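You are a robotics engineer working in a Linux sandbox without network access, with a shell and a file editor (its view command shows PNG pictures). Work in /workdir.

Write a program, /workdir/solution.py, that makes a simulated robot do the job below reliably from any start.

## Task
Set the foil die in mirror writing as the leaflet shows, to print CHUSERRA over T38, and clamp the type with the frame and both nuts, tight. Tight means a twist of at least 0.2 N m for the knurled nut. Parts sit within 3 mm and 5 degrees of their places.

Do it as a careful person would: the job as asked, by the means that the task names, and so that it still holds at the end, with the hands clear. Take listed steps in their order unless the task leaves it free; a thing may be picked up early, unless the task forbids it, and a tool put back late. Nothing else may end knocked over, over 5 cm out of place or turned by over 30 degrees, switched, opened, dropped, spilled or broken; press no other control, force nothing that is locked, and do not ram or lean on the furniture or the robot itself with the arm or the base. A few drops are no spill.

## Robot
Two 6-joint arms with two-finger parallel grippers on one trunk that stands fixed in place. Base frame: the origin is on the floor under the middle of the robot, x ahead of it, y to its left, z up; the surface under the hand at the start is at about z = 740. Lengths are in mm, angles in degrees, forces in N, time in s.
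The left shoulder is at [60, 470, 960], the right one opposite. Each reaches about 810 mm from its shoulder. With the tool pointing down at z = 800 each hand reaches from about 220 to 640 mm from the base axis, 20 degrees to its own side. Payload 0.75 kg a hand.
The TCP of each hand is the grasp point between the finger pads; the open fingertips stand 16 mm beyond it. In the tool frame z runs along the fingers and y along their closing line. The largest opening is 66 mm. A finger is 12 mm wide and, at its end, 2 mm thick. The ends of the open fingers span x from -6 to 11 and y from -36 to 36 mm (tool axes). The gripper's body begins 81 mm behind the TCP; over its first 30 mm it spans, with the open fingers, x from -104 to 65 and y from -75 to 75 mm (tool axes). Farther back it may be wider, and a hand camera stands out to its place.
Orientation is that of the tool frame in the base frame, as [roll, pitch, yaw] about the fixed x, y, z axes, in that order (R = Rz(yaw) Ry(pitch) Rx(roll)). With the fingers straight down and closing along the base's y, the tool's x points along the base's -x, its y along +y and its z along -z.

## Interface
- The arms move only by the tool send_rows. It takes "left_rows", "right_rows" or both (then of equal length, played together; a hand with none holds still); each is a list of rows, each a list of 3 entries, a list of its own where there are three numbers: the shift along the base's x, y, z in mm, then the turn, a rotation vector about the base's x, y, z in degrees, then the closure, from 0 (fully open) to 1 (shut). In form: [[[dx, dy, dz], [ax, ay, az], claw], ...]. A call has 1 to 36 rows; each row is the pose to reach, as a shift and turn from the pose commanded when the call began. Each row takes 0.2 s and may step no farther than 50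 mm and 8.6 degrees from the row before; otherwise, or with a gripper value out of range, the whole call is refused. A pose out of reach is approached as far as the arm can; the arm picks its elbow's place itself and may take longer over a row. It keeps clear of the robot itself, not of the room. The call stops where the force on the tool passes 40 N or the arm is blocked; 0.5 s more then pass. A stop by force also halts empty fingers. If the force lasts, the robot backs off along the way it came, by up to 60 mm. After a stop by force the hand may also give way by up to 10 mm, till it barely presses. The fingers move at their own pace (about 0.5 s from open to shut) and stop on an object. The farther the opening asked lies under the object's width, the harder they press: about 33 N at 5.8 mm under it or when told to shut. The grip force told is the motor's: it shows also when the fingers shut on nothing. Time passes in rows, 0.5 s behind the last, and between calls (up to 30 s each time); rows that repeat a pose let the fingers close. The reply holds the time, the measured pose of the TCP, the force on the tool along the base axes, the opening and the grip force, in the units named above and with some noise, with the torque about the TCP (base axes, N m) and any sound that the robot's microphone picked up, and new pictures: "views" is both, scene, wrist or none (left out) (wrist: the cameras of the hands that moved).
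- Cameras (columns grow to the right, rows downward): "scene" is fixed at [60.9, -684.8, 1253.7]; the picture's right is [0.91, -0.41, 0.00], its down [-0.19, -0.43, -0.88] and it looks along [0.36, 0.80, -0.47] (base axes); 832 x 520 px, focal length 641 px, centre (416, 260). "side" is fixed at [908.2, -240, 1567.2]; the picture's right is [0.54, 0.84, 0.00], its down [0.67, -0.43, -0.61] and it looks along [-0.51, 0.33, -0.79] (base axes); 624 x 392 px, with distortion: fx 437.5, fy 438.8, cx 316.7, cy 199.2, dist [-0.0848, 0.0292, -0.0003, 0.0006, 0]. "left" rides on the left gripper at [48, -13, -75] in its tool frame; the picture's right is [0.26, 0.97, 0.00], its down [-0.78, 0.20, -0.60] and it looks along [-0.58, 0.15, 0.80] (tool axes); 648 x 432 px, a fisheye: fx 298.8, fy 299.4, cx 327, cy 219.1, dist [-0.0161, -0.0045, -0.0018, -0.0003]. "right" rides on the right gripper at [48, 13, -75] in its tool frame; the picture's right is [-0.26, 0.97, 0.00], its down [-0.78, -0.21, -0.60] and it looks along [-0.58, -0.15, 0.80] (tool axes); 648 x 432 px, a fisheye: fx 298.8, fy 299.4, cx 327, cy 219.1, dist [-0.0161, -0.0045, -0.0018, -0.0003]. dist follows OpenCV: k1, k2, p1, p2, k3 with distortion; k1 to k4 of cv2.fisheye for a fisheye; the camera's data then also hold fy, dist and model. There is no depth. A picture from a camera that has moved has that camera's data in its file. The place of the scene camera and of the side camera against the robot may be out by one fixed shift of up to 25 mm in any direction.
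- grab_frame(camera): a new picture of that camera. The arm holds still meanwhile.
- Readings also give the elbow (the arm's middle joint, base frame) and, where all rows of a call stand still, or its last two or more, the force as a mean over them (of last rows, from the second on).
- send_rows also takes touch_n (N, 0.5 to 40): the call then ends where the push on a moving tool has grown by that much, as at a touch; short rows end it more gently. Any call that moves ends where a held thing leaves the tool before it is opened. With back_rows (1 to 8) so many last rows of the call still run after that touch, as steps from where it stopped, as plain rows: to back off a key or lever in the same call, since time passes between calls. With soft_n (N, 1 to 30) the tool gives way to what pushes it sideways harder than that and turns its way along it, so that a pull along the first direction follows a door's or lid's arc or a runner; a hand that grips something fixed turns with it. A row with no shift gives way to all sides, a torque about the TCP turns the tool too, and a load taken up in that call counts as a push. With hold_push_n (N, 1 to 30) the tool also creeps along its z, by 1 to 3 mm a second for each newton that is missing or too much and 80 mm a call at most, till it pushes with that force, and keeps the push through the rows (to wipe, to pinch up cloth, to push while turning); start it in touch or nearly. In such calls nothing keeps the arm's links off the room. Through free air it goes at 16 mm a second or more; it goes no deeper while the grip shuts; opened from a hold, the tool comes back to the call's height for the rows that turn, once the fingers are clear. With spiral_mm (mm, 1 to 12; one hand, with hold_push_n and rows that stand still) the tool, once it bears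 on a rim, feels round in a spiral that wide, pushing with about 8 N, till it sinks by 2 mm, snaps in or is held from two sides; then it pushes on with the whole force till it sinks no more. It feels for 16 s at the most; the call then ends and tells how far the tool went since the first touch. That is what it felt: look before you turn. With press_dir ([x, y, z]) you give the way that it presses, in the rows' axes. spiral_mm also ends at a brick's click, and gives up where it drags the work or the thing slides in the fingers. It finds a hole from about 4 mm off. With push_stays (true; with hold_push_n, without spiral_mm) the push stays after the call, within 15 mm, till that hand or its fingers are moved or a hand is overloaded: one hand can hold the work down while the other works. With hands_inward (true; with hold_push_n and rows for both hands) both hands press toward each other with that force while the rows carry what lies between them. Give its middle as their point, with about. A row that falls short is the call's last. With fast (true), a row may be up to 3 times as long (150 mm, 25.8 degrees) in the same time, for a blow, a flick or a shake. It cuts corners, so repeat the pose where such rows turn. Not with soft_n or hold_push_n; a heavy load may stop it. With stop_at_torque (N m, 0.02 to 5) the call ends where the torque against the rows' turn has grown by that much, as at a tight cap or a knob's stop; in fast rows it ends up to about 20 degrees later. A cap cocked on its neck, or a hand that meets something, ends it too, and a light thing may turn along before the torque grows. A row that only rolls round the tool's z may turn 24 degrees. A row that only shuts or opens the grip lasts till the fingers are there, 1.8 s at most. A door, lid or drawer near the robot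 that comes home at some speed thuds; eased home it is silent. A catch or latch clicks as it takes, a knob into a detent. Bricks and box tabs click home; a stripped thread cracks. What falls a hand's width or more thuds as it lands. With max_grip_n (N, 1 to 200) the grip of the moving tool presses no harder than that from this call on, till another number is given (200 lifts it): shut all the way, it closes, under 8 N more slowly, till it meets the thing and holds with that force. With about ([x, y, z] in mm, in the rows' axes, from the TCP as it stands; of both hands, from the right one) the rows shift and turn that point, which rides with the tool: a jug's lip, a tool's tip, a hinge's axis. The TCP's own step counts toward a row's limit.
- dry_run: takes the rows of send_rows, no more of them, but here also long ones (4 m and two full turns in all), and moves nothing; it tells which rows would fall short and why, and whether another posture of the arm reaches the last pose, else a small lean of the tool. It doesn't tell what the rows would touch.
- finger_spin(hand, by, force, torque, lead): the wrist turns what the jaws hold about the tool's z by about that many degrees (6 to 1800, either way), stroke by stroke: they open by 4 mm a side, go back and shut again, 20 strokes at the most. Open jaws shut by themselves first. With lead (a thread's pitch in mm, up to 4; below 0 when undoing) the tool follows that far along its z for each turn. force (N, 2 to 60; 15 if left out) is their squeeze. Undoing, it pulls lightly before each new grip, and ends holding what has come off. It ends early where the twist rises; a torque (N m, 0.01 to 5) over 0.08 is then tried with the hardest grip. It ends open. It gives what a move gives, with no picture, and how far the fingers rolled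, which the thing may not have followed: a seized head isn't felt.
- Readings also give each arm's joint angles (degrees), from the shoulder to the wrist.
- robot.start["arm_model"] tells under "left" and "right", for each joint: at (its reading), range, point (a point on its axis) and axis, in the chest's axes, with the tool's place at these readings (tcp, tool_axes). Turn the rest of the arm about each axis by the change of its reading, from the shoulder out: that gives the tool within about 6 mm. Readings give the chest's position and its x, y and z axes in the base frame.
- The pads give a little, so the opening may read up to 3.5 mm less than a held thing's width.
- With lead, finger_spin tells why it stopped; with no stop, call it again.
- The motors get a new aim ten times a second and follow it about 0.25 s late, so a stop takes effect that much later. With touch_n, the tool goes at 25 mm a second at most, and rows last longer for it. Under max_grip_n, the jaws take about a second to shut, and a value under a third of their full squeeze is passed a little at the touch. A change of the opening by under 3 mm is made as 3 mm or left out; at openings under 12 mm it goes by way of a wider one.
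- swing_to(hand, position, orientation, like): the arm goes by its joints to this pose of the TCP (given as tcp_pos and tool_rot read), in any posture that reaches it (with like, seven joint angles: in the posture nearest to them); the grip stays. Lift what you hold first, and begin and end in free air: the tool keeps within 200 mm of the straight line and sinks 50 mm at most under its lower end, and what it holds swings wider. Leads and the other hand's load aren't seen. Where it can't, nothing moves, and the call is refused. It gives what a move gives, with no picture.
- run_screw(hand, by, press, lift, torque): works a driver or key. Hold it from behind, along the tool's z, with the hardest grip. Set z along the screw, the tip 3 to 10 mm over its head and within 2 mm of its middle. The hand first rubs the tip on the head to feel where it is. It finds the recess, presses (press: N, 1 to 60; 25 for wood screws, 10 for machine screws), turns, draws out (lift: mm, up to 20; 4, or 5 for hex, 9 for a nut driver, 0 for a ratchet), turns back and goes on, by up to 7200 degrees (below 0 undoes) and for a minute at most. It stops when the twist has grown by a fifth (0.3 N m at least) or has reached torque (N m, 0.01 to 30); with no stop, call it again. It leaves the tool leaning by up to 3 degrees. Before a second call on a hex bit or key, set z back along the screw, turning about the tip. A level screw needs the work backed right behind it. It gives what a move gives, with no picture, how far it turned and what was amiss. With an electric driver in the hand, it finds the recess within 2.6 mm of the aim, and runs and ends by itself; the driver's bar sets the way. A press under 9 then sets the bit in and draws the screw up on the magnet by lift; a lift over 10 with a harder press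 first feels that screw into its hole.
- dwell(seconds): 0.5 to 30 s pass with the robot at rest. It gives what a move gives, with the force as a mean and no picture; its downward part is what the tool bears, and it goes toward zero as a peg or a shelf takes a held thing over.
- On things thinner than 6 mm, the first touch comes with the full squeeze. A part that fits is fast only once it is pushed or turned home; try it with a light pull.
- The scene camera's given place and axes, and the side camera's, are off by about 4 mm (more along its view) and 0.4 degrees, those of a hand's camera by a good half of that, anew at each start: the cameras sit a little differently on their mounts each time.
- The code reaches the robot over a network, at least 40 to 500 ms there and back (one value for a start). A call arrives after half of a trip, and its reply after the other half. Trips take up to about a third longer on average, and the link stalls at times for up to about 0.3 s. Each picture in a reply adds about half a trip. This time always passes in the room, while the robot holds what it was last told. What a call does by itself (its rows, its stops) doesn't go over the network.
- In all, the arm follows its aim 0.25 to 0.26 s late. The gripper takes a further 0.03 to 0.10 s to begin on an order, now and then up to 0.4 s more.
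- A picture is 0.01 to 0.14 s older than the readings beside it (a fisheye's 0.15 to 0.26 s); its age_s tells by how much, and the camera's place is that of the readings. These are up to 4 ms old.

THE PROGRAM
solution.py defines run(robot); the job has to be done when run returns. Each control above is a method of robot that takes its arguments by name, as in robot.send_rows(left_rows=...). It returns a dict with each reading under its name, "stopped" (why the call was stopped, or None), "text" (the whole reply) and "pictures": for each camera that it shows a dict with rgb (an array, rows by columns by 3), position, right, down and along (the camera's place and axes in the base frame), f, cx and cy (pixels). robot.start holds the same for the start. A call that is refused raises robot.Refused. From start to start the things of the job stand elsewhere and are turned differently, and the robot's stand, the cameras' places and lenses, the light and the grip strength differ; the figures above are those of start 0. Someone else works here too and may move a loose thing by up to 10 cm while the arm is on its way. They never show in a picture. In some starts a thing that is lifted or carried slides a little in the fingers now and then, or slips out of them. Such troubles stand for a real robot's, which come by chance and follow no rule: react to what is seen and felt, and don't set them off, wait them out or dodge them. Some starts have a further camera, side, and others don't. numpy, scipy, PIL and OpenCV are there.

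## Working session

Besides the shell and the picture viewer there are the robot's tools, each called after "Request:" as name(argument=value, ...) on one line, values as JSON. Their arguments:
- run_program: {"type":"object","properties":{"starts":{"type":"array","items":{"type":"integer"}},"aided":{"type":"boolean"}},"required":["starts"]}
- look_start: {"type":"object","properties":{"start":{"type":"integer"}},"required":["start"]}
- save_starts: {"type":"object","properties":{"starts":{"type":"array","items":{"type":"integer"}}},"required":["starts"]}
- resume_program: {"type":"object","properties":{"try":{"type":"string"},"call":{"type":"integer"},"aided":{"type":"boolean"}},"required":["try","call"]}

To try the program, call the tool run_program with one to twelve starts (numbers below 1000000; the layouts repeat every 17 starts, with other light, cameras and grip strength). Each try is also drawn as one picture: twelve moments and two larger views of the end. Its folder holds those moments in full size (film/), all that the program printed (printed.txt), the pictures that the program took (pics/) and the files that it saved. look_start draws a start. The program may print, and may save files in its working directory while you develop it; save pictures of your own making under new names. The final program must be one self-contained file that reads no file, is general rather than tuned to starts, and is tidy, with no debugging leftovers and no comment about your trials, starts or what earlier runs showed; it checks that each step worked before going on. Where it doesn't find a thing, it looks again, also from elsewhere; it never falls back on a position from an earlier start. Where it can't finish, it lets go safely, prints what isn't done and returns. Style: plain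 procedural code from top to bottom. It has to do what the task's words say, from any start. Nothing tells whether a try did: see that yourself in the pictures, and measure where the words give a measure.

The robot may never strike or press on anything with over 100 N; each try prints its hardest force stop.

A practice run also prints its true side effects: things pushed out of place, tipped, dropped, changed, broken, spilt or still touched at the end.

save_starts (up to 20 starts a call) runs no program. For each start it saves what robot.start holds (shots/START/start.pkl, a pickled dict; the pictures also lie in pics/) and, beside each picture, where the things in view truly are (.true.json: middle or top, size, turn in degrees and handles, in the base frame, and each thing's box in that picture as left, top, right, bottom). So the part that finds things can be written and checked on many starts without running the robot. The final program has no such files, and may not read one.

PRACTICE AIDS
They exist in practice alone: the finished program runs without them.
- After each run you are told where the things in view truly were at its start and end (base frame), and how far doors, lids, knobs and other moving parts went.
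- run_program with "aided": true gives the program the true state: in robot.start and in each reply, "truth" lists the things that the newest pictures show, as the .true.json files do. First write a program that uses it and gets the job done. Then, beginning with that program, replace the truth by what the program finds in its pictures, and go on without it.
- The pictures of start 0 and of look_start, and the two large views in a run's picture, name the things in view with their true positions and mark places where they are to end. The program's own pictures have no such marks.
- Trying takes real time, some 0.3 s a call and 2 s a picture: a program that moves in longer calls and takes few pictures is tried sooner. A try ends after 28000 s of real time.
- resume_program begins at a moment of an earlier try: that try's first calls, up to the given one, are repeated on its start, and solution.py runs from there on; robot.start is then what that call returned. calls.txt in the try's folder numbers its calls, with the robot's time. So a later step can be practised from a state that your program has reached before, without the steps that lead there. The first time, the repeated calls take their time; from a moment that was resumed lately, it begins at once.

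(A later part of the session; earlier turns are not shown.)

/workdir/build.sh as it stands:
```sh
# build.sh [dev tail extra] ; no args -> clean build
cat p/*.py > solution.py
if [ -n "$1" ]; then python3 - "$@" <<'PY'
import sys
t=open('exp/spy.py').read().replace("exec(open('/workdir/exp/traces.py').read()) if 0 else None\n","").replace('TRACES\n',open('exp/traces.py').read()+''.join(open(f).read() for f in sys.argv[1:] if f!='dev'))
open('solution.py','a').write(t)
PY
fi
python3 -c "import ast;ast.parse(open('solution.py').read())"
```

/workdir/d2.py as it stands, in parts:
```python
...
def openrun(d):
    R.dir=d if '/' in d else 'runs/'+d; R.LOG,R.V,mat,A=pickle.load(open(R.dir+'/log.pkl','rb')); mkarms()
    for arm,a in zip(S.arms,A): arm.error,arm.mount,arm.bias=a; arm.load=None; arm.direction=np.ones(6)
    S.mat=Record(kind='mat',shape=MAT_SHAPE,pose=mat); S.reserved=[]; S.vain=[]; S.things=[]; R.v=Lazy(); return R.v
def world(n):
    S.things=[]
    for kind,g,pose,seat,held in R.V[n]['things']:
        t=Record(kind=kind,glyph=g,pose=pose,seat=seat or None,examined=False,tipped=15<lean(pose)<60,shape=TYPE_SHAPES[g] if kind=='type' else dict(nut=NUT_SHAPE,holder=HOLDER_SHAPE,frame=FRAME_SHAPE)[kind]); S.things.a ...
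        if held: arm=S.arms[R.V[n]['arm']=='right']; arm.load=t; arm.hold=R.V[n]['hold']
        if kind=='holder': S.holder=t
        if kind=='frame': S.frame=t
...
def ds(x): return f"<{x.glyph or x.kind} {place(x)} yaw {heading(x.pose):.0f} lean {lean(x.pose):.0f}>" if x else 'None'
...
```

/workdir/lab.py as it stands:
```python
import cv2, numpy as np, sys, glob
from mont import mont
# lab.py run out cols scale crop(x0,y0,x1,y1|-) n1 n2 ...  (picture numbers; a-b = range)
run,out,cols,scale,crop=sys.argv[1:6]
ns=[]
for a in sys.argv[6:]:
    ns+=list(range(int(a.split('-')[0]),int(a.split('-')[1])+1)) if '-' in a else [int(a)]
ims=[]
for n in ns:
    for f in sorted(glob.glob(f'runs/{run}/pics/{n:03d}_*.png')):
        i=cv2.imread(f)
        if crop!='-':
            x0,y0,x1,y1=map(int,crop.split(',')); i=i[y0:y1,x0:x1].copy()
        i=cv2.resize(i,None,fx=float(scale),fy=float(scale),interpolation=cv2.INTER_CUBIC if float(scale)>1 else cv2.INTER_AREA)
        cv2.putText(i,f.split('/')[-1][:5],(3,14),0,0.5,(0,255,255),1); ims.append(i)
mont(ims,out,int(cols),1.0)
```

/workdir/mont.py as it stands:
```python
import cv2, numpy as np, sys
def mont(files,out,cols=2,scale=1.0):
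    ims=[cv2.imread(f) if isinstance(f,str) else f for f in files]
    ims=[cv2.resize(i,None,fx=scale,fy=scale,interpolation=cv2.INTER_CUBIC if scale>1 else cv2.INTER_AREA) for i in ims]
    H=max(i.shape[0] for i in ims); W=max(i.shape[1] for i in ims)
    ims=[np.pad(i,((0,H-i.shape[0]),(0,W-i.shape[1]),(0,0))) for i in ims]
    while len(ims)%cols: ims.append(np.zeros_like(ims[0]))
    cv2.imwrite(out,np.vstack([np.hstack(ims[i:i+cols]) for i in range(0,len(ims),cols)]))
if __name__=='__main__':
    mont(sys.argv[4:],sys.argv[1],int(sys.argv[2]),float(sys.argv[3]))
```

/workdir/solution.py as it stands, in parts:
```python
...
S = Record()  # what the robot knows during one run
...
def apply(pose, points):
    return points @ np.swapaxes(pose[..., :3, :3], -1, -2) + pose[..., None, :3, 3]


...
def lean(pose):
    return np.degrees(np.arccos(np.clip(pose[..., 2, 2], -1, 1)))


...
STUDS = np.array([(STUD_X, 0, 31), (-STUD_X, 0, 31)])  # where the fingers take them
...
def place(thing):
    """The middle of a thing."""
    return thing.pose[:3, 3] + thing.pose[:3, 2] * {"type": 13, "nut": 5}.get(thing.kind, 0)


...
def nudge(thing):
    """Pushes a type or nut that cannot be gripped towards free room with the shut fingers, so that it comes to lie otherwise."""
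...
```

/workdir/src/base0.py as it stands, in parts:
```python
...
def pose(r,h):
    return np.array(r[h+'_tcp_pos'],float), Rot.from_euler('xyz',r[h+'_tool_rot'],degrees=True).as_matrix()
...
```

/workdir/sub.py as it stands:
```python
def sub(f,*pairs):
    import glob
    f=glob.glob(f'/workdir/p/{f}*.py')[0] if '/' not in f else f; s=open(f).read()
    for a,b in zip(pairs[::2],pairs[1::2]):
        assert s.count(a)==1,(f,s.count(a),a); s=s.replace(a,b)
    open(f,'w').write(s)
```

```bash
cd /workdir && cat > tn.py <<'EOF'
from d2 import *
import dev
V=openrun('044_start119'); world(31)
for a in S.arms: a.goal=np.eye(4)
def p(n): return lambda *a,**k: print(n,[ (x[:3,3],round(float(180-lean(x)))) if isinstance(x,np.ndarray) else getattr(x,'name',None) for x in a])
for n in ('set_jaws','travel','land','move','find_again'): globals()[n]=p(n); setattr(dev,n,p(n))
nut=next(t for t in S.things if t.kind=='nut' and lean(t.pose)>30); print(ds(nut), S.holder.pose[:3,3], apply(S.holder.pose,STUDS))
t0=time.time(); nudge(nut); print(time.time()-t0, ds(nut))
EOF
python3 tn.py; bash build.sh; awk 'length>140' solution.py | wc -l; python3 - <<'EOF'
import ast,re,builtins
src=open('/workdir/solution.py').read(); t=ast.parse(src)
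defs={n.name for n in t.body if isinstance(n,(ast.FunctionDef,ast.ClassDef))}
for n in t.body:
    if isinstance(n,ast.Assign):
        for x in n.targets:
            defs|={y.id for y in ast.walk(x) if isinstance(y,ast.Name)}
print('unused',[d for d in defs if len(re.findall(r'\b'+d+r'\b',src))<2])
names={y.id for y in ast.walk(t) if isinstance(y,ast.Name) and isinstance(y.ctx,ast.Load)}
stored={y.id for y in ast.walk(t) if isinstance(y,ast.Name) and not isinstance(y.ctx,ast.Load)}|{a.arg for a in ast.walk(t) if isinstance(a,ast.arg)}|{n.name for n in ast.walk(t) if isinstance(n,ast.FunctionDef)}
print('undefined',names-stored-defs-set(dir(builtins)))
print(len(src.splitlines()),re.findall(r'.*(?:open\(|pickle|print\().*',src))
EOF
cp solution.py sol_run045.py
```

```text
<nut [432.64 -50.92 790.28] yaw 128 lean 52> [448.  17. 748.] [[466.14  89.77 779.  ]
 [429.86 -55.77 779.  ]]
set_jaws ['right', None]
travel ['right', (array([444.14, -70.84, 851.68]), 0)]
land ['right', (array([444.14, -70.84, 828.68]), 0), None]
move ['right', (array([444.14, -70.84, 806.68]), 0), (array([429.64, -45.73, 806.68]), 0), (array([429.64, -45.73, 851.68]), 0)]
set_jaws ['right', None]
find_again [None]
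0.06950879096984863 <nut [425.39 -38.36 790.28] yaw 128 lean 52>
0
unused []
undefined {'trouble', 'suppress', 'Rotation', 'least_squares', 'chain', 'np', 'cv2'}
2276 ['        print(f"Not done: {S.task} and all that follows ({trouble}).")']
```

```bash
cd /workdir && python3 - <<'EOF'
from sub import sub
sub('80','> place(thing)[2] for far','> place(thing)[2] - 4 for far')
EOF
python3 tn.py | head -5; bash build.sh; cp solution.py sol_run045.py; grep -c "DEV TAIL" solution.py
```

```text
<nut [432.64 -50.92 790.28] yaw 128 lean 52> [448.  17. 748.] [[466.14  89.77 779.  ]
 [429.86 -55.77 779.  ]]
set_jaws ['right', None]
travel ['right', (array([415.02, -36.14, 851.68]), 0)]
land ['right', (array([415.02, -36.14, 828.68]), 0), None]
0
```

Request:
run_program(starts=[121,122,123,124,125,126,127,128,129,130,131,132], aided=false)

```text
start 121: the program ran to its end; ended at 3591 s after 1268 calls; force stops 1, the hardest at 40 N; side effects: none; picture: runs/045_start121/film.png
truly, at the start (base frame, mm): type holder middle [580.0, 21.0, 768.0], turned 70.0 degrees; letter c type middle [452.0, -159.0, 762.0], turned -16.0 degrees; letter h type middle [436.0, 2.0, 762.0], turned -17.0 degrees; letter u type middle [528.0, -226.0, 762.0], turned 7.0 degrees; letter s type middle [555.0, 366.0, 757.0], turned 15.0 degrees; letter e type middle [482.0, -1.0, 762.0], turned -17.0 degrees; letter r type middle [485.0, 151.0, 762.0], turned 169.0 degrees; letter r type middle [404.0, 159.0, 747.0], turned -169.0 degrees; letter a type middle [617.0, -250.0, 762.0], turned 43.0 degrees; letter t type middle [494.0, -234.0, 762.0], turned 103.0 degrees; figure three type middle [446.0, 290.0, 762.0], turned 46.0 degrees; figure eight type middle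 [493.0, -315.0, 746.0], turned -13.0 degrees; clamp frame middle [676.0, 306.0, 749.0], turned -89.0 degrees; knurled nut middle [563.0, -119.0, 753.0], turned -25.0 degrees; knurled nut middle [498.0, -185.0, 753.0], turned -89.0 degrees; figure six type middle [522.0, -115.0, 762.0], turned -90.0 degrees
truly, at the end (base frame, mm): type holder middle [453.0, 17.0, 768.0], turned 80.0 degrees; letter c type middle [443.0, 71.0, 775.0], turned 80.0 degrees; letter h type middle [441.0, 56.0, 775.0], turned 80.0 degrees; letter u type middle [439.0, 40.0, 775.0], turned 80.0 degrees; letter s type middle [436.0, 27.0, 775.0], turned 80.0 degrees; letter e type middle [434.0, 12.0, 775.0], turned 79.0 degrees; letter r type middle [432.0, -1.0, 775.0], turned 80.0 degrees; letter r type middle [429.0, -16.0, 775.0], turned 80.0 degrees; letter a type middle [427.0, -30.0, 775.0], turned 80.0 degrees; letter t type middle [472.0, 27.0, 775.0], turned 80.0 degrees; figure three type middle [470.0, 14.0, 775.0], turned 80.0 degrees; figure eight type middle [468.0, 2.0, 775.0], turned 80.0 degrees; clamp frame middle [452.0, 18.0, 773.0], turned 80.0 degrees; knurled nut middle [465.0, 91.0, 782.0], turned 143.0 degrees; knurled nut middle [440.0, -57.0, 782.0], turned -17.0 degrees; letter b type middle [457.0, 222.0, 762.0], turned -90.0 degrees

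start 122: the program ran to its end; ended at 2235 s after 983 calls; force stops 0; side effects: none; picture: runs/045_start122/film.png
truly, at the start (base frame, mm): type holder middle [396.0, 66.0, 768.0], turned -4.0 degrees; letter c type middle [440.0, -243.0, 762.0], turned 179.0 degrees; letter h type middle [528.0, 79.0, 762.0], turned -93.0 degrees; letter u type middle [344.0, -35.0, 762.0], turned -124.0 degrees; letter s type middle [584.0, -19.0, 746.0], turned 3.0 degrees; letter e type middle [483.0, -102.0, 762.0], turned -123.0 degrees; letter r type middle [426.0, -289.0, 762.0], turned -60.0 degrees; letter r type middle [400.0, -17.0, 762.0], turned 67.0 degrees; letter a type middle [498.0, -175.0, 762.0], turned -119.0 degrees; letter t type middle [532.0, -68.0, 762.0], turned -85.0 degrees; figure three type middle [434.0, 311.0, 762.0], turned 128.0 degrees; figure eight type middle [527.0, -14.0, 762.0], turned 59.0 degrees; clamp frame middle [529.0, 303.0, 752.0], turned -87.0 degrees; knurled nut middle [366.0, 141.0, 753.0], turned 175.0 degrees; knurled nut middle [445.0, -17.0, 753.0], turned -41.0 degrees; letter b type middle [357.0, 222.0, 762.0], turned -90.0 degrees
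truly, at the end (base frame, mm): type holder middle [399.0, 82.0, 768.0], turned 6.0 degrees; letter c type middle [448.0, 105.0, 775.0], turned 6.0 degrees; letter h type middle [433.0, 104.0, 775.0], turned 6.0 degrees; letter u type middle [418.0, 102.0, 775.0], turned 6.0 degrees; letter s type middle [404.0, 100.0, 775.0], turned 6.0 degrees; letter e type middle [392.0, 99.0, 775.0], turned 6.0 degrees; letter r type middle [361.0, 96.0, 775.0], turned 6.0 degrees; letter r type middle [378.0, 98.0, 775.0], turned 6.0 degrees; letter a type middle [346.0, 94.0, 775.0], turned 6.0 degrees; letter t type middle [413.0, 66.0, 775.0], turned 6.0 degrees; figure three type middle [401.0, 64.0, 775.0], turned 6.0 degrees; figure eight type middle [388.0, 63.0, 775.0], turned 6.0 degrees; clamp frame middle [399.0, 82.0, 773.0], turned 6.0 degrees; knurled nut middle [473.0, 90.0, 782.0], turned 144.0 degrees; knurled nut middle [324.0, 74.0, 782.0], turned -1.0 degrees; letter o type middle [422.0, 269.0, 762.0], turned -90.0 degrees

start 123: the program ran to its end; ended at 2344 s after 961 calls; force stops 0; side effects: none; picture: runs/045_start123/film.png
truly, at the start (base frame, mm): type holder middle [397.0, 48.0, 768.0], turned 90.0 degrees; letter c type middle [302.0, -18.0, 762.0], turned 49.0 degrees; letter h type middle [301.0, 345.0, 762.0], turned -118.0 degrees; letter u type middle [371.0, -268.0, 762.0], turned -81.0 degrees; letter s type middle [401.0, 234.0, 762.0], turned 3.0 degrees; letter e type middle [501.0, -106.0, 762.0], turned -161.0 degrees; letter r type middle [392.0, 173.0, 762.0], turned 28.0 degrees; letter r type middle [280.0, 35.0, 762.0], turned -166.0 degrees; letter a type middle [323.0, -340.0, 754.0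], turned 113.0 degrees; letter t type middle [429.0, -325.0, 750.0], turned -157.0 degrees; figure three type middle [282.0, 86.0, 762.0], turned 12.0 degrees; figure eight type middle [488.0, -43.0, 762.0], turned -90.0 degrees; clamp frame middle [494.0, 267.0, 752.0], turned -64.0 degrees; knurled nut middle [497.0, 35.0, 753.0], turned 158.0 degrees; knurled nut middle [467.0, -276.0, 753.0], turned 163.0 degrees; figure six type middle [372.0, -115.0, 762.0], turned -90.0 degrees
truly, at the end (base frame, mm): type holder middle [394.0, 48.0, 768.0], turned 88.0 degrees; letter c type middle [377.0, 100.0, 775.0], turned 88.0 degrees; letter h type middle [377.0, 85.0, 775.0], turned 88.0 degrees; letter u type middle [376.0, 70.0, 775.0], turned 88.0 degrees; letter s type middle [376.0, 56.0, 775.0], turned 88.0 degrees; letter e type middle [376.0, 44.0, 775.0], turned 88.0 degrees; letter r type middle [375.0, 13.0, 775.0], turned 88.0 degrees; letter r type middle [375.0, 28.0, 775.0], turned 89.0 degrees; letter a type middle [375.0, -2.0, 775.0], turned 88.0 degrees; letter t type middle [412.0, 60.0, 775.0], turned 88.0 degrees; figure three type middle [412.0, 47.0, 775.0], turned 88.0 degrees; figure eight type middle [412.0, 35.0, 775.0], turned 88.0 degrees; clamp frame middle [393.0, 49.0, 773.0], turned 88.0 degrees; knurled nut middle [396.0, 123.0, 782.0], turned -167.0 degrees; knurled nut middle [392.0, -27.0, 782.0], turned -87.0 degrees; letter o type middle [372.0, 269.0, 762.0], turned -90.0 degrees

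start 124: the program ran to its end; ended at 2460 s after 997 calls; force stops 1, the hardest at 40 N; side effects: none; picture: runs/045_start124/film.png
truly, at the start (base frame, mm): type holder middle [437.0, 80.0, 768.0], turned -90.0 degrees; letter c type middle [511.0, 99.0, 762.0], turned 134.0 degrees; letter h type middle [379.0, 235.0, 762.0], turned -136.0 degrees; letter u type middle [351.0, 17.0, 762.0], turned -154.0 degrees; letter s type middle [338.0, 354.0, 762.0], turned 120.0 degrees; letter e type middle [527.0, 168.0, 762.0], turned 100.0 degrees; letter r type middle [301.0, 61.0, 747.0], turned -180.0 degrees; letter r type middle [332.0, -59.0, 762.0], turned 166.0 degrees; letter a type middle [313.0, -207.0, 754.0], turned -166.0 degrees; letter t type middle [470.0, -42.0, 762.0], turned 9.0 degrees; figure three type middle [382.0, 316.0, 762.0], turned -157.0 degrees; figure eight type middle [547.0, 39.0, 762.0], turned 9.0 degrees; clamp frame middle [546.0, 269.0, 752.0], turned -147.0 degrees; knurled nut middle [357.0, 148.0, 753.0], turned -38.0 degrees; knurled nut middle [359.0, -198.0, 753.0], turned -164.0 degrees; figure six type middle [422.0, -65.0, 762.0], turned -90.0 degrees
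truly, at the end (base frame, mm): type holder middle [397.0, 78.0, 768.0], turned -115.0 degrees; letter c type middle [393.0, 27.0, 775.0], turned -115.0 degrees; letter h type middle [399.0, 40.0, 775.0], turned -115.0 degrees; letter u type middle [405.0, 54.0, 775.0], turned -115.0 degrees; letter s type middle [411.0, 66.0, 775.0], turned -115.0 degrees; letter e type middle [417.0, 78.0, 775.0], turned -115.0 degrees; letter r type middle [429.0, 103.0, 775.0], turned -115.0 degrees; letter r type middle [422.0, 90.0, 775.0], turned -115.0 degrees; letter a type middle [435.0, 117.0, 775.0], turned -115.0 degrees; letter t type middle [375.0, 74.0, 775.0], turned -115.0 degrees; figure three type middle [381.0, 85.0, 775.0], turned -115.0 degrees; figure eight type middle [386.0, 97.0, 775.0], turned -115.0 degrees; clamp frame middle [397.0, 77.0, 773.0], turned -115.0 degrees; knurled nut middle [365.0, 10.0, 782.0], turned 87.0 degrees; knurled nut middle [429.0, 146.0, 782.0], turned -70.0 degrees; letter o type middle [422.0, 319.0, 762.0], turned -90.0 degrees

start 125: the program ran to its end; ended at 3046 s after 1057 calls; force stops 0; side effects: none; picture: runs/045_start125/film.png
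truly, at the start (base frame, mm): type holder middle [487.0, -20.0, 768.0], turned -90.0 degrees; letter c type middle [383.0, -128.0, 762.0], turned -60.0 degrees; letter h type middle [583.0, 13.0, 762.0], turned -16.0 degrees; letter u type middle [465.0, -328.0, 762.0], turned 146.0 degrees; letter s type middle [386.0, 22.0, 762.0], turned 140.0 degrees; letter e type middle [490.0, 279.0, 762.0], turned 108.0 degrees; letter r type middle [570.0, -118.0, 762.0], turned 109.0 degrees; letter r type middle [418.0, -76.0, 762.0], turned 139.0 degrees; letter a type middle [527.0, -374.0, 750.0], turned 11.0 degrees; letter t type middle [529.0, -140.0, 762.0], turned -106.0 degrees; figure three type middle [379.0, 62.0, 762.0], turned -70.0 degrees; figure eight type middle [555.0, -302.0, 762.0], turned -169.0 degrees; clamp frame middle [593.0, 202.0, 752.0], turned 95.0 degrees; knurled nut middle [593.0, -203.0, 753.0], turned 56.0 degrees; knurled nut middle [491.0, -208.0, 753.0], turned -109.0 degrees; letter b type middle [407.0, 172.0, 762.0], turned -90.0 degrees
truly, at the end (base frame, mm): type holder middle [450.0, -22.0, 768.0], turned -72.0 degrees; letter c type middle [483.0, -65.0, 775.0], turned -72.0 degrees; letter h type middle [478.0, -51.0, 775.0], turned -72.0 degrees; letter u type middle [473.0, -37.0, 775.0], turned -72.0 degrees; letter s type middle [469.0, -24.0, 775.0], turned -72.0 degrees; letter e type middle [465.0, -12.0, 775.0], turned -72.0 degrees; letter r type middle [456.0, 17.0, 775.0], turned -72.0 degrees; letter r type middle [461.0, 1.0, 775.0], turned -72.0 degrees; letter a type middle [452.0, 31.0, 775.0], turned -72.0 degrees; letter t type middle [437.0, -40.0, 775.0], turned -73.0 degrees; figure three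 type middle [433.0, -28.0, 775.0], turned -72.0 degrees; figure eight type middle [429.0, -16.0, 775.0], turned -72.0 degrees; clamp frame middle [451.0, -23.0, 773.0], turned -72.0 degrees; knurled nut middle [427.0, 49.0, 782.0], turned 120.0 degrees; knurled nut middle [473.0, -94.0, 781.0], turned 105.0 degrees; letter o type middle [472.0, 219.0, 762.0], turned -90.0 degrees

start 126: the program ran to its end; ended at 2226 s after 873 calls; force stops 0; side effects: none; picture: runs/045_start126/film.png
truly, at the start (base frame, mm): type holder middle [380.0, 68.0, 768.0], turned -90.0 degrees; letter c type middle [276.0, -97.0, 762.0], turned -80.0 degrees; letter h type middle [466.0, 57.0, 762.0], turned -69.0 degrees; letter u type middle [419.0, -139.0, 762.0], turned -10.0 degrees; letter s type middle [457.0, -15.0, 762.0], turned 82.0 degrees; letter e type middle [304.0, 96.0, 762.0], turned -173.0 degrees; letter r type middle [312.0, 15.0, 762.0], turned 58.0 degrees; letter r type middle [517.0, 253.0, 758.0], turned -77.0 degrees; letter a type middle [270.0, -152.0, 762.0], turned 66.0 degrees; letter t type middle [480.0, -240.0, 762.0], turned -71.0 degrees; figure three type middle [278.0, 171.0, 762.0], turned 139.0 degrees; figure eight type middle [420.0, -227.0, 762.0], turned 4.0 degrees; clamp frame middle [436.0, 378.0, 752.0], turned -4.0 degrees; knurled nut middle [486.0, -70.0, 753.0], turned -15.0 degrees; knurled nut middle [370.0, -197.0, 753.0], turned -57.0 degrees; figure six type middle [364.0, -77.0, 762.0], turned -90.0 degrees
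truly, at the end (base frame, mm): type holder middle [380.0, 68.0, 768.0], turned -91.0 degrees; letter c type middle [397.0, 17.0, 775.0], turned -91.0 degrees; letter h type middle [398.0, 32.0, 775.0], turned -91.0 degrees; letter u type middle [398.0, 47.0, 775.0], turned -91.0 degrees; letter s type middle [398.0, 61.0, 775.0], turned -91.0 degrees; letter e type middle [398.0, 74.0, 775.0], turned -91.0 degrees; letter r type middle [398.0, 90.0, 775.0], turned -91.0 degrees; letter r type middle [398.0, 104.0, 775.0], turned -91.0 degrees; letter a type middle [398.0, 119.0, 775.0], turned -91.0 degrees; letter t type middle [362.0, 56.0, 775.0], turned -91.0 degrees; figure three type middle [362.0, 68.0, 775.0], turned -91.0 degrees; figure eight type middle [362.0, 81.0, 775.0], turned -91.0 degrees; clamp frame middle [380.0, 68.0, 773.0], turned -91.0 degrees; knurled nut middle [379.0, -7.0, 782.0], turned -122.0 degrees; knurled nut middle [381.0, 143.0, 782.0], turned 21.0 degrees; letter o type middle [366.0, 307.0, 762.0], turned -90.0 degrees

start 127: the program ran to its end; ended at 2447 s after 972 calls; force stops 0; side effects: none; picture: runs/045_start127/film.png
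truly, at the start (base frame, mm): type holder middle [433.0, 77.0, 768.0], turned -90.0 degrees; letter c type middle [521.0, 123.0, 762.0], turned 43.0 degrees; letter h type middle [340.0, 415.0, 748.0], turned -78.0 degrees; letter u type middle [467.0, -43.0, 762.0], turned 152.0 degrees; letter s type middle [325.0, 158.0, 762.0], turned 23.0 degrees; letter e type middle [333.0, 201.0, 762.0], turned 16.0 degrees; letter r type middle [334.0, -225.0, 762.0], turned -70.0 degrees; letter r type middle [584.0, 356.0, 747.0], turned 31.0 degrees; letter a type middle [531.0, -229.0, 762.0], turned -77.0 degrees; letter t type middle [351.0, 103.0, 762.0], turned 113.0 degrees; figure three type middle [577.0, 166.0, 746.0], turned 37.0 degrees; figure eight type middle [470.0, -132.0, 762.0], turned -23.0 degrees; clamp frame middle [507.0, 292.0, 752.0], turned -90.0 degrees; knurled nut middle [441.0, 218.0, 753.0], turned -173.0 degrees; knurled nut middle [539.0, -147.0, 753.0], turned -132.0 degrees; letter b type middle [352.0, 269.0, 762.0], turned -90.0 degrees
truly, at the end (base frame, mm): type holder middle [394.0, 79.0, 768.0], turned -118.0 degrees; letter c type middle [387.0, 26.0, 775.0], turned -118.0 degrees; letter h type middle [394.0, 39.0, 775.0], turned -118.0 degrees; letter u type middle [401.0, 52.0, 775.0], turned -118.0 degrees; letter s type middle [407.0, 64.0, 775.0], turned -118.0 degrees; letter e type middle [413.0, 76.0, 775.0], turned -118.0 degrees; letter r type middle [420.0, 88.0, 775.0], turned -118.0 degrees; letter r type middle [427.0, 102.0, 775.0], turned -119.0 degrees; letter a type middle [434.0, 115.0, 775.0], turned -118.0 degrees; letter t type middle [373.0, 76.0, 775.0], turned -118.0 degrees; figure three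 type middle [379.0, 87.0, 775.0], turned -118.0 degrees; figure eight type middle [385.0, 99.0, 775.0], turned -119.0 degrees; clamp frame middle [395.0, 78.0, 773.0], turned -118.0 degrees; knurled nut middle [359.0, 13.0, 782.0], turned 82.0 degrees; knurled nut middle [430.0, 145.0, 782.0], turned -69.0 degrees; letter o type middle [417.0, 316.0, 762.0], turned -90.0 degrees

start 128: the program ran to its end; ended at 2413 s after 1001 calls; force stops 0; side effects: none; picture: runs/045_start128/film.png
truly, at the start (base frame, mm): type holder middle [487.0, 80.0, 768.0], turned -90.0 degrees; letter c type middle [462.0, -210.0, 762.0], turned 141.0 degrees; letter h type middle [417.0, 238.0, 762.0], turned -96.0 degrees; letter u type middle [381.0, -122.0, 762.0], turned 10.0 degrees; letter s type middle [572.0, 207.0, 762.0], turned -23.0 degrees; letter e type middle [416.0, 128.0, 762.0], turned 2.0 degrees; letter r type middle [515.0, -263.0, 747.0], turned -152.0 degrees; letter r type middle [581.0, 398.0, 762.0], turned 100.0 degrees; letter a type middle [583.0, -60.0, 762.0], turned -26.0 degrees; letter t type middle [420.0, 35.0, 762.0], turned 151.0 degrees; figure three type middle [421.0, 354.0, 762.0], turned 85.0 degrees; figure eight type middle [587.0, -261.0, 746.0], turned -33.0 degrees; clamp frame middle [601.0, 307.0, 752.0], turned -22.0 degrees; knurled nut middle [378.0, 122.0, 753.0], turned -160.0 degrees; knurled nut middle [472.0, -254.0, 745.0], turned 173.0 degrees; letter b type middle [407.0, 272.0, 762.0], turned -90.0 degrees
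truly, at the end (base frame, mm): type holder middle [442.0, 94.0, 768.0], turned -124.0 degrees; letter c type middle [428.0, 42.0, 775.0], turned -124.0 degrees; letter h type middle [437.0, 54.0, 775.0], turned -124.0 degrees; letter u type middle [445.0, 67.0, 775.0], turned -124.0 degrees; letter s type middle [453.0, 78.0, 775.0], turned -124.0 degrees; letter e type middle [460.0, 89.0, 775.0], turned -124.0 degrees; letter r type middle [476.0, 112.0, 775.0], turned -124.0 degrees; letter r type middle [468.0, 100.0, 775.0], turned -124.0 degrees; letter a type middle [485.0, 125.0, 775.0], turned -124.0 degrees; letter t type middle [420.0, 93.0, 775.0], turned -125.0 degrees; figure three type middle [427.0, 104.0, 775.0], turned -125.0 degrees; figure eight type middle [434.0, 115.0, 775.0], turned -125.0 degrees; clamp frame middle [442.0, 93.0, 773.0], turned -124.0 degrees; knurled nut middle [399.0, 32.0, 782.0], turned 50.0 degrees; knurled nut middle [484.0, 156.0, 782.0], turned -128.0 degrees; letter b type middle [407.0, 272.0, 762.0], turned -90.0 degrees

start 129: the program ran to its end; ended at 2088 s after 867 calls; force stops 0; side effects: none; picture: runs/045_start129/film.png
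truly, at the start (base frame, mm): type holder middle [387.0, -70.0, 768.0], turned -90.0 degrees; letter c type middle [461.0, -339.0, 762.0], turned 26.0 degrees; letter h type middle [328.0, 94.0, 762.0], turned -90.0 degrees; letter u type middle [460.0, -96.0, 762.0], turned 135.0 degrees; letter s type middle [462.0, -164.0, 762.0], turned 40.0 degrees; letter e type middle [350.0, 224.0, 762.0], turned -50.0 degrees; letter r type middle [374.0, -260.0, 762.0], turned 120.0 degrees; letter r type middle [510.0, -12.0, 762.0], turned 51.0 degrees; letter a type middle [294.0, -206.0, 762.0], turned -2.0 degrees; letter t type middle [312.0, -270.0, 762.0], turned -172.0 degrees; figure three type middle [405.0, 178.0, 762.0], turned -171.0 degrees; figure eight type middle [454.0, 23.0, 762.0], turned -119.0 degrees; clamp frame middle [507.0, 209.0, 752.0], turned -122.0 degrees; knurled nut middle [284.0, -39.0, 753.0], turned 128.0 degrees; knurled nut middle [442.0, -279.0, 753.0], turned 115.0 degrees; letter b type middle [307.0, 122.0, 762.0], turned -90.0 degrees
truly, at the end (base frame, mm): type holder middle [385.0, -68.0, 768.0], turned -91.0 degrees; letter c type middle [403.0, -119.0, 775.0], turned -91.0 degrees; letter h type middle [403.0, -104.0, 775.0], turned -91.0 degrees; letter u type middle [403.0, -89.0, 775.0], turned -91.0 degrees; letter s type middle [403.0, -76.0, 775.0], turned -91.0 degrees; letter e type middle [403.0, -63.0, 775.0], turned -91.0 degrees; letter r type middle [404.0, -33.0, 775.0], turned -91.0 degrees; letter r type middle [403.0, -49.0, 775.0], turned -91.0 degrees; letter a type middle [404.0, -18.0, 775.0], turned -91.0 degrees; letter t type middle [367.0, -81.0, 775.0], turned -91.0 degrees; figure three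 type middle [367.0, -68.0, 775.0], turned -91.0 degrees; figure eight type middle [368.0, -55.0, 775.0], turned -91.0 degrees; clamp frame middle [386.0, -69.0, 773.0], turned -91.0 degrees; knurled nut middle [386.0, 7.0, 782.0], turned 36.0 degrees; knurled nut middle [384.0, -143.0, 782.0], turned 0.0 degrees; figure six type middle [372.0, -215.0, 762.0], turned -90.0 degrees

start 130: the program ran to its end; ended at 2807 s after 1006 calls; force stops 0; side effects: none; picture: runs/045_start130/film.png
truly, at the start (base frame, mm): type holder middle [509.0, -27.0, 768.0], turned 149.0 degrees; letter c type middle [505.0, -191.0, 762.0], turned -149.0 degrees; letter h type middle [586.0, 130.0, 762.0], turned -120.0 degrees; letter u type middle [465.0, 134.0, 762.0], turned 31.0 degrees; letter s type middle [401.0, 292.0, 762.0], turned 36.0 degrees; letter e type middle [368.0, -20.0, 762.0], turned -32.0 degrees; letter r type middle [400.0, 160.0, 762.0], turned -88.0 degrees; letter r type middle [637.0, 85.0, 750.0], turned 82.0 degrees; letter a type middle [502.0, -303.0, 762.0], turned 21.0 degrees; letter t type middle [480.0, -271.0, 762.0], turned 59.0 degrees; figure three type middle [405.0, 101.0, 762.0], turned -84.0 degrees; figure eight type middle [371.0, -263.0, 762.0], turned -30.0 degrees; clamp frame middle [535.0, 296.0, 752.0], turned -91.0 degrees; knurled nut middle [408.0, -161.0, 753.0], turned 128.0 degrees; knurled nut middle [550.0, -275.0, 753.0], turned 129.0 degrees; letter b type middle [401.0, 204.0, 762.0], turned -90.0 degrees
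truly, at the end (base frame, mm): type holder middle [426.0, -10.0, 768.0], turned 115.0 degrees; letter c type middle [388.0, 28.0, 775.0], turned 115.0 degrees; letter h type middle [394.0, 15.0, 775.0], turned 115.0 degrees; letter u type middle [400.0, 1.0, 775.0], turned 115.0 degrees; letter s type middle [406.0, -11.0, 775.0], turned 115.0 degrees; letter e type middle [412.0, -23.0, 775.0], turned 115.0 degrees; letter r type middle [418.0, -36.0, 775.0], turned 115.0 degrees; letter r type middle [424.0, -50.0, 775.0], turned 115.0 degrees; letter a type middle [431.0, -64.0, 775.0], turned 115.0 degrees; letter t type middle [436.0, 9.0, 775.0], turned 115.0 degrees; figure three type middle [442.0, -3.0, 775.0], turned 115.0 degrees; figure eight type middle [448.0, -15.0, 775.0], turned 115.0 degrees; clamp frame middle [425.0, -10.0, 773.0], turned 115.0 degrees; knurled nut middle [394.0, 57.0, 782.0], turned 38.0 degrees; knurled nut middle [458.0, -78.0, 782.0], turned 107.0 degrees; letter o type middle [466.0, 251.0, 762.0], turned -90.0 degrees

start 131: the program ran to its end; ended at 3103 s after 1190 calls; force stops 0; side effects: none; picture: runs/045_start131/film.png
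truly, at the start (base frame, mm): type holder middle [505.0, 40.0, 768.0], turned 112.0 degrees; letter c type middle [502.0, -252.0, 762.0], turned 133.0 degrees; letter h type middle [361.0, 254.0, 758.0], turned -71.0 degrees; letter u type middle [395.0, 30.0, 762.0], turned 153.0 degrees; letter s type middle [624.0, 205.0, 754.0], turned -3.0 degrees; letter e type middle [387.0, -70.0, 762.0], turned 57.0 degrees; letter r type middle [410.0, -217.0, 762.0], turned -33.0 degrees; letter r type middle [394.0, 116.0, 762.0], turned -51.0 degrees; letter a type middle [375.0, -258.0, 762.0], turned -118.0 degrees; letter t type middle [556.0, -202.0, 762.0], turned 22.0 degrees; figure three type middle [488.0, 185.0, 762.0], turned 13.0 degrees; figure eight type middle [540.0, -288.0, 762.0], turned 5.0 degrees; clamp frame middle [534.0, 305.0, 752.0], turned -91.0 degrees; knurled nut middle [455.0, -152.0, 753.0], turned -153.0 degrees; knurled nut middle [580.0, -90.0, 753.0], turned 170.0 degrees; letter b type middle [407.0, 222.0, 762.0], turned -90.0 degrees
truly, at the end (base frame, mm): type holder middle [446.0, 19.0, 768.0], turned 81.0 degrees; letter c type middle [436.0, 73.0, 775.0], turned 81.0 degrees; letter h type middle [433.0, 58.0, 775.0], turned 81.0 degrees; letter u type middle [431.0, 43.0, 775.0], turned 81.0 degrees; letter s type middle [429.0, 29.0, 775.0], turned 82.0 degrees; letter e type middle [427.0, 17.0, 775.0], turned 82.0 degrees; letter r type middle [425.0, 2.0, 775.0], turned 81.0 degrees; letter r type middle [422.0, -13.0, 775.0], turned 81.0 degrees; letter a type middle [420.0, -28.0, 775.0], turned 80.0 degrees; letter t type middle [465.0, 29.0, 775.0], turned 81.0 degrees; figure three type middle [463.0,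 16.0, 775.0], turned 81.0 degrees; figure eight type middle [461.0, 4.0, 775.0], turned 81.0 degrees; clamp frame middle [445.0, 20.0, 773.0], turned 80.0 degrees; knurled nut middle [433.0, -55.0, 782.0], turned -76.0 degrees; knurled nut middle [458.0, 93.0, 782.0], turned 44.0 degrees; letter o type middle [472.0, 269.0, 762.0], turned -90.0 degrees

start 132: the program ran to its end; ended at 2373 s after 910 calls; force stops 0; side effects: none; picture: runs/045_start132/film.png
truly, at the start (base frame, mm): type holder middle [388.0, 20.0, 768.0], turned -90.0 degrees; letter c type middle [318.0, -50.0, 762.0], turned -73.0 degrees; letter h type middle [505.0, 35.0, 762.0], turned 100.0 degrees; letter u type middle [259.0, 29.0, 747.0], turned -178.0 degrees; letter s type middle [269.0, 195.0, 754.0], turned 4.0 degrees; letter e type middle [444.0, 214.0, 762.0], turned 135.0 degrees; letter r type middle [496.0, 115.0, 762.0], turned 91.0 degrees; letter r type middle [312.0, -98.0, 762.0], turned 97.0 degrees; letter a type middle [455.0, -224.0, 762.0], turned 35.0 degrees; letter t type middle [333.0, -151.0, 762.0], turned -146.0 degrees; figure three type middle [496.0, 78.0, 762.0], turned -9.0 degrees; figure eight type middle [468.0, -298.0, 762.0], turned -70.0 degrees; clamp frame middle [452.0, 337.0, 752.0], turned 93.0 degrees; knurled nut middle [491.0, -40.0, 753.0], turned -136.0 degrees; knurled nut middle [315.0, -196.0, 753.0], turned -35.0 degrees; figure six type middle [372.0, -124.0, 762.0], turned -90.0 degrees
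truly, at the end (base frame, mm): type holder middle [388.0, 20.0, 768.0], turned -91.0 degrees; letter c type middle [405.0, -31.0, 775.0], turned -91.0 degrees; letter h type middle [405.0, -16.0, 775.0], turned -91.0 degrees; letter u type middle [405.0, -1.0, 775.0], turned -91.0 degrees; letter s type middle [405.0, 13.0, 775.0], turned -91.0 degrees; letter e type middle [406.0, 26.0, 775.0], turned -91.0 degrees; letter r type middle [406.0, 42.0, 775.0], turned -91.0 degrees; letter r type middle [406.0, 56.0, 775.0], turned -91.0 degrees; letter a type middle [407.0, 71.0, 775.0], turned -91.0 degrees; letter t type middle [370.0, 8.0, 775.0], turned -91.0 degrees; figure three type middle [370.0, 21.0, 775.0], turned -91.0 degrees; figure eight type middle [370.0, 34.0, 775.0], turned -91.0 degrees; clamp frame middle [388.0, 20.0, 773.0], turned -91.0 degrees; knurled nut middle [386.0, -55.0, 782.0], turned 102.0 degrees; knurled nut middle [389.0, 95.0, 782.0], turned -99.0 degrees; letter o type middle [375.0, 260.0, 762.0], turned -90.0 degrees
```

```bash
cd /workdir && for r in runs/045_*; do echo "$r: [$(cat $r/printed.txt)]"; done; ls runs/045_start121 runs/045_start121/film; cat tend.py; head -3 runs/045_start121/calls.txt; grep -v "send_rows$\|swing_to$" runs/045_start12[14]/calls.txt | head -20
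```

```text
runs/045_start121: []
runs/045_start122: []
runs/045_start123: []
runs/045_start124: []
runs/045_start125: []
runs/045_start126: []
runs/045_start127: []
runs/045_start128: []
runs/045_start129: []
runs/045_start130: []
runs/045_start131: []
runs/045_start132: []
runs/045_start121:
calls.txt
film
film.png
pics
printed.txt
solution.py

runs/045_start121/film:
00_0s.png
01_77s.png
02_173s.png
03_352s.png
04_548s.png
05_935s.png
06_1160s.png
07_1595s.png
08_1977s.png
09_2715s.png
10_3179s.png
11_3591s.png
# final truth in the holder's frame: tend.py RUN...
from d2 import *
import sys
S.holder=Record(pose=np.eye(4)); SE=type_seats()
def offs(T):
    H=[t for t in T if t['name']=='type holder'][0]; P=inverse(shift(*H['centre'][:2],748)@turn(Z,H['yaw'])); out=[]
    ty=[(apply(P,np.array([t['centre']]))[0],t) for t in T if t['name'].endswith(' type')]
    for s in SE:
        p,t=min(ty,key=lambda e:norm(e[0]-s.pose[:3,3]-[0,0,14]),default=(None,None)); d=p-s.pose[:3,3]-[0,0,14]
        g=t['name'].split()[1]; g=NAMES.get(g,g.upper())
        out.append(f"{s.glyph}{d[0]:+.1f}"+('' if g==s.glyph and abs(d[1])<1.6 and abs(d[2])<1.1 and t['tilt']<4 and abs((t['yaw']-H['yaw']+180)%360-180)<4 else f"!{g}{d[1:]}t{t['tilt']}y{t['yaw']-H['yaw']}"))
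    for t in T:
        if t['name'] in('clamp frame','knurled nut'):
            p=apply(P,np.array([t['centre']]))[0]
            if abs(p[0])<100 and abs(p[1])<45: out.append(f"{t['name'].split()[1]}z{p[2]:.0f}")
    return ' '.join(out)
for run in sys.argv[1:]:
    openrun(run); L=[l for l in open(f'runs/{run}/trace.txt')]
    c=[int(l.split()[0]) for l in L if '===== lining up the type' in l]
    print(run,'slides',sum('adjust_type <' in l for l in L),'calls',len(R.LOG),'t',R.LOG[-1][2]['clock'])
    full=lambda V:sum(t['name'].endswith(' type') for t in V['truth'])>=11 and any(t['name']=='type holder' for t in V['truth'])
    if c:
        b=[V for V in R.V if V['call']<=c[0] and full(V)]; e=[V for V in R.V if full(V)]
        print('   before',offs(b[-1]['truth'])); print('   end   ',offs(e[-1]['truth']))
1 1.9 s swing_to
2 3.6 s swing_to
3 6.8 s send_rows
```

```bash
cd /workdir && cat > tchk.py <<'EOF'
import numpy as np
# holder(x,y,yaw), C H U S E R R A T 3 8, frame, nuts
D={121:[(453,17,80),(443,71),(441,56),(439,40),(436,27),(434,12),(432,-1),(429,-16),(427,-30),(472,27),(470,14),(468,2),(452,18),(465,91),(440,-57)],
122:[(399,82,6),(448,105),(433,104),(418,102),(404,100),(392,99),(378,98),(361,96),(346,94),(413,66),(401,64),(388,63),(399,82),(473,90),(324,74)],
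123:[(394,48,88),(377,100),(377,85),(376,70),(376,56),(376,44),(375,28),(375,13),(375,-2),(412,60),(412,47),(412,35),(393,49),(396,123),(392,-27)],
124:[(397,78,-115),(393,27),(399,40),(405,54),(411,66),(417,78),(422,90),(429,103),(435,117),(375,74),(381,85),(386,97),(397,77),(365,10),(429,146)],
125:[(450,-22,-72),(483,-65),(478,-51),(473,-37),(469,-24),(465,-12),(461,1),(456,17),(452,31),(437,-40),(433,-28),(429,-16),(451,-23),(473,-94),(427,49)],
126:[(380,68,-91),(397,17),(398,32),(398,47),(398,61),(398,74),(398,90),(398,104),(398,119),(362,56),(362,68),(362,81),(380,68),(379,-7),(381,143)],
127:[(394,79,-118),(387,26),(394,39),(401,52),(407,64),(413,76),(420,88),(427,102),(434,115),(373,76),(379,87),(385,99),(395,78),(359,13),(430,145)],
128:[(442,94,-124),(428,42),(437,54),(445,67),(453,78),(460,89),(468,100),(476,112),(485,125),(420,93),(427,104),(434,115),(442,93),(399,32),(484,156)],
129:[(385,-68,-91),(403,-119),(403,-104),(403,-89),(403,-76),(403,-63),(403,-49),(404,-33),(404,-18),(367,-81),(367,-68),(368,-55),(386,-69),(384,-143),(386,7)],
130:[(426,-10,115),(388,28),(394,15),(400,1),(406,-11),(412,-23),(418,-36),(424,-50),(431,-64),(436,9),(442,-3),(448,-15),(425,-10),(394,57),(458,-78)],
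131:[(446,19,81),(436,73),(433,58),(431,43),(429,29),(427,17),(425,2),(422,-13),(420,-28),(465,29),(463,16),(461,4),(445,20),(458,93),(433,-55)],
132:[(388,20,-91),(405,-31),(405,-16),(405,-1),(405,13),(406,26),(406,42),(406,56),(407,71),(370,8),(370,21),(370,34),(388,20),(386,-55),(389,95)]}
W=dict(zip("CHUSERAT386BO", (14.3, 15.7, 14.7, 12.1, 13.3, 14.5, 15.4, 14, 12, 13, 13, 14, 15)))
nom=[]
for t,y in (("CHUSERRA",18),("T38",-18)):
    e=sum(W[g]+.4 for g in t)/2
    for g in t: nom.append((e-(W[g]+.4)/2,y)); e-=W[g]+.4
nom+=[(0,0),(75,0),(-75,0)]; nom=np.array(nom); print(nom[:,0].round(1))
np.set_printoptions(precision=1,suppress=True,linewidth=170)
for k,v in D.items():
    x,y,a=v[0]; a=np.radians(a); R=np.array([[np.cos(a),-np.sin(a)],[np.sin(a),np.cos(a)]])
    d=(np.array(v[1:])-[x,y])@R-nom
    print(k,d[:,0],'max %.1f'%np.hypot(*d.T).max())
EOF
python3 tchk.py
```

```text
[ 51.5  36.1  20.5   6.7  -6.4 -20.7 -35.6 -50.9  12.9  -0.5 -13.4   0.
  75.  -75. ]
121 [-0.1  0.2 -0.3  0.2 -1.8 -0.7 -1.1  0.1  0.2  0.5  1.2  0.8 -0.  -0.1] max 1.8
122 [-0.4  0.   0.5  0.2  1.2  1.5 -0.7 -0.5 -0.6  0.6  0.5  0.  -0.6 -0.4] max 1.5
123 [-0.1  0.3  0.9  0.7  1.8  0.  -0.   0.3 -0.3  0.1  1.   1.   0.  -0. ] max 1.8
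124 [-3.6 -2.5 -2.1 -1.7 -2.1 -0.7 -0.6 -0.5  0.   0.9  0.8  0.9  0.2 -0.2] max 3.6
125 [-0.4  0.1  0.9  1.1  1.5  2.2  0.4  1.2  0.2  1.   1.2  1.3  0.6  0.4] max 2.3
126 [-0.8 -0.4  0.2 -0.   0.1 -1.6 -0.7 -0.4 -0.6  0.8  0.7  0.   0.  -0. ] max 1.7
127 [-1.4 -0.8  0.1  0.4  0.1  0.5 -0.2  0.4 -0.4  0.5 -0.   0.4 -0.3 -0.2] max 1.6
128 [-0.6 -0.1  0.2  0.4  0.5  1.2  1.7  1.2  0.2  0.6  0.5  0.8  0.4  0.1] max 1.7
129 [-0.8 -0.4  0.2  1.   1.1  1.4  0.3  0.6  0.4  0.8  0.7  1.   0.  -0. ] max 1.4
130 [-1.   0.1  0.5  0.8  0.5  0.5  0.2 -0.1  0.1  0.1 -0.4  0.4 -0.8 -0.2] max 1.1
131 [ 0.3  0.4  0.9  0.5  1.5  0.6  0.2  0.5 -0.1  0.2  0.9  0.8 -0.  -0.1] max 1.5
132 [-0.8 -0.4  0.2  0.   0.1 -1.6 -0.7 -0.4 -0.6 -0.2 -0.3  0.   0.  -0. ] max 1.7
```

View /workdir/runs/045_start121/film.png

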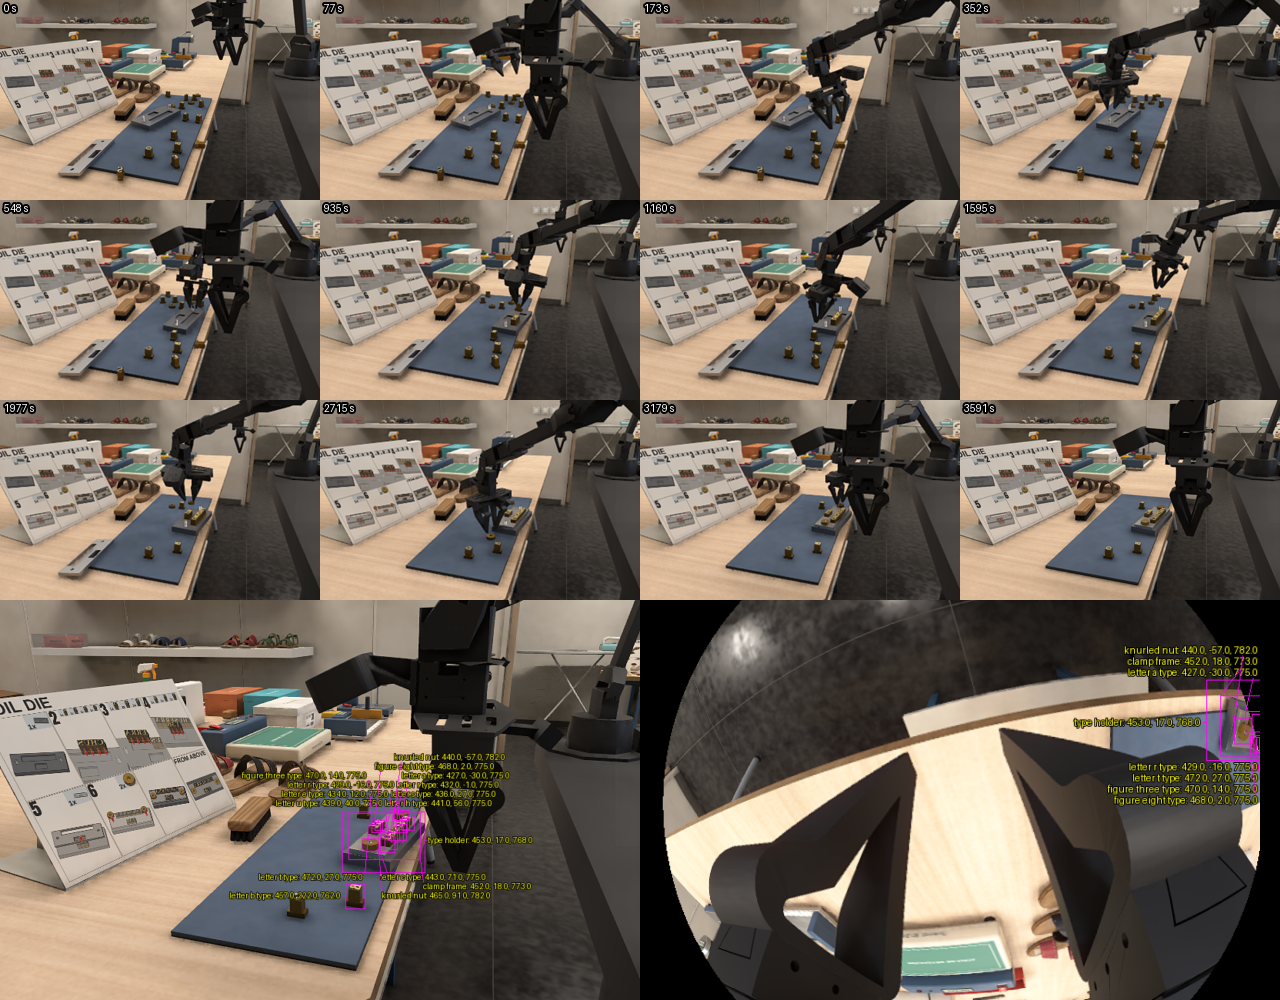

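```bash
cd /workdir && ls runs/045_start124/pics/*.png | wc -l; ls runs/045_start124/pics/*.png | tail -60 | xargs -n1 basename | tr '\n' ' '; cat runs/045_start124/pics/$(ls runs/045_start124/pics | grep json | tail -1); echo; sed -n '500,997p' runs/045_start124/calls.txt | awk '{d=$2-p; p=$2; if (d>3.2 || $4!="send_rows") printf "%s:%.0f(%.0f)%s ", $1,$2,d,($4=="send_rows"?"":$4)}'
```

```text
156
369_left.png 375_left.png 383_left.png 384_left.png 385_left.png 395_left.png 408_left.png 410_left.png 412_left.png 419_left.png 433_left.png 434_left.png 436_left.png 437_left.png 438_left.png 439_left.png 442_left.png 448_left.png 456_left.png 459_left.png 460_left.png 461_left.png 462_left.png 464_left.png 470_left.png 477_left.png 480_left.png 482_left.png 484_left.png 485_left.png 488_right.png 495_right.png 500_right.png 504_left.png 511_left.png 519_left.png 522_left.png 523_left.png 524_left.png 526_left.png 527_left.png 541_left.png 542_left.png 638_left.png 639_left.png 719_left.png 720_left.png 768_left.png 770_left.png 772_left.png 797_left.png 798_left.png 815_left.png 816_left.png 919_left.png 920_left.png 979_left.png 980_left.png 991_left.png 992_left.png {"position": [385.5, 151.0, 912.6], "right": [0.2668, 0.9638, 0.0049], "down": [0.7611, -0.2139, 0.6123], "along": [0.5911, -0.1597, -0.7906], "f": 298.8, "cx": 327.0, "cy": 219.1, "fy": 299.4, "dist": [-0.0161, -0.0045, -0.0018, -0.0003], "model": "fisheye", "age_s": 0.257}
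500:1752(1752) 577:1846(4) 578:1850(4) 579:1854(4) 657:1951(4) 659:1957(4) 660:1961(4) 705:2019(4) 706:2025(6) 707:2028(3) 708:2035(6) 709:2038(3) 710:2042(4) 734:2074(4) 735:2078(4) 736:2083(4) 751:2104(4) 752:2108(4) 753:2113(4) 854:2236(4) 855:2240(4) 856:2245(4) 914:2316(4) 915:2323(7) 916:2328(4) 925:2342(4) 926:2347(5) 927:2352(4) 971:2402(4) 972:2409(7) 973:2414(4) 983:2429(4) 984:2434(5) 985:2439(4) 996:2455(4) 997:2459(4) 
```

```bash
cd /workdir && python3 lab.py 045_start124 v/a.png 5 0.95 140,30,520,300 436-439 459-462 511 519 522-527 541 542 638 639 719 720 768-772 797 798 815 816 979 992
```

```text
(no output)
```

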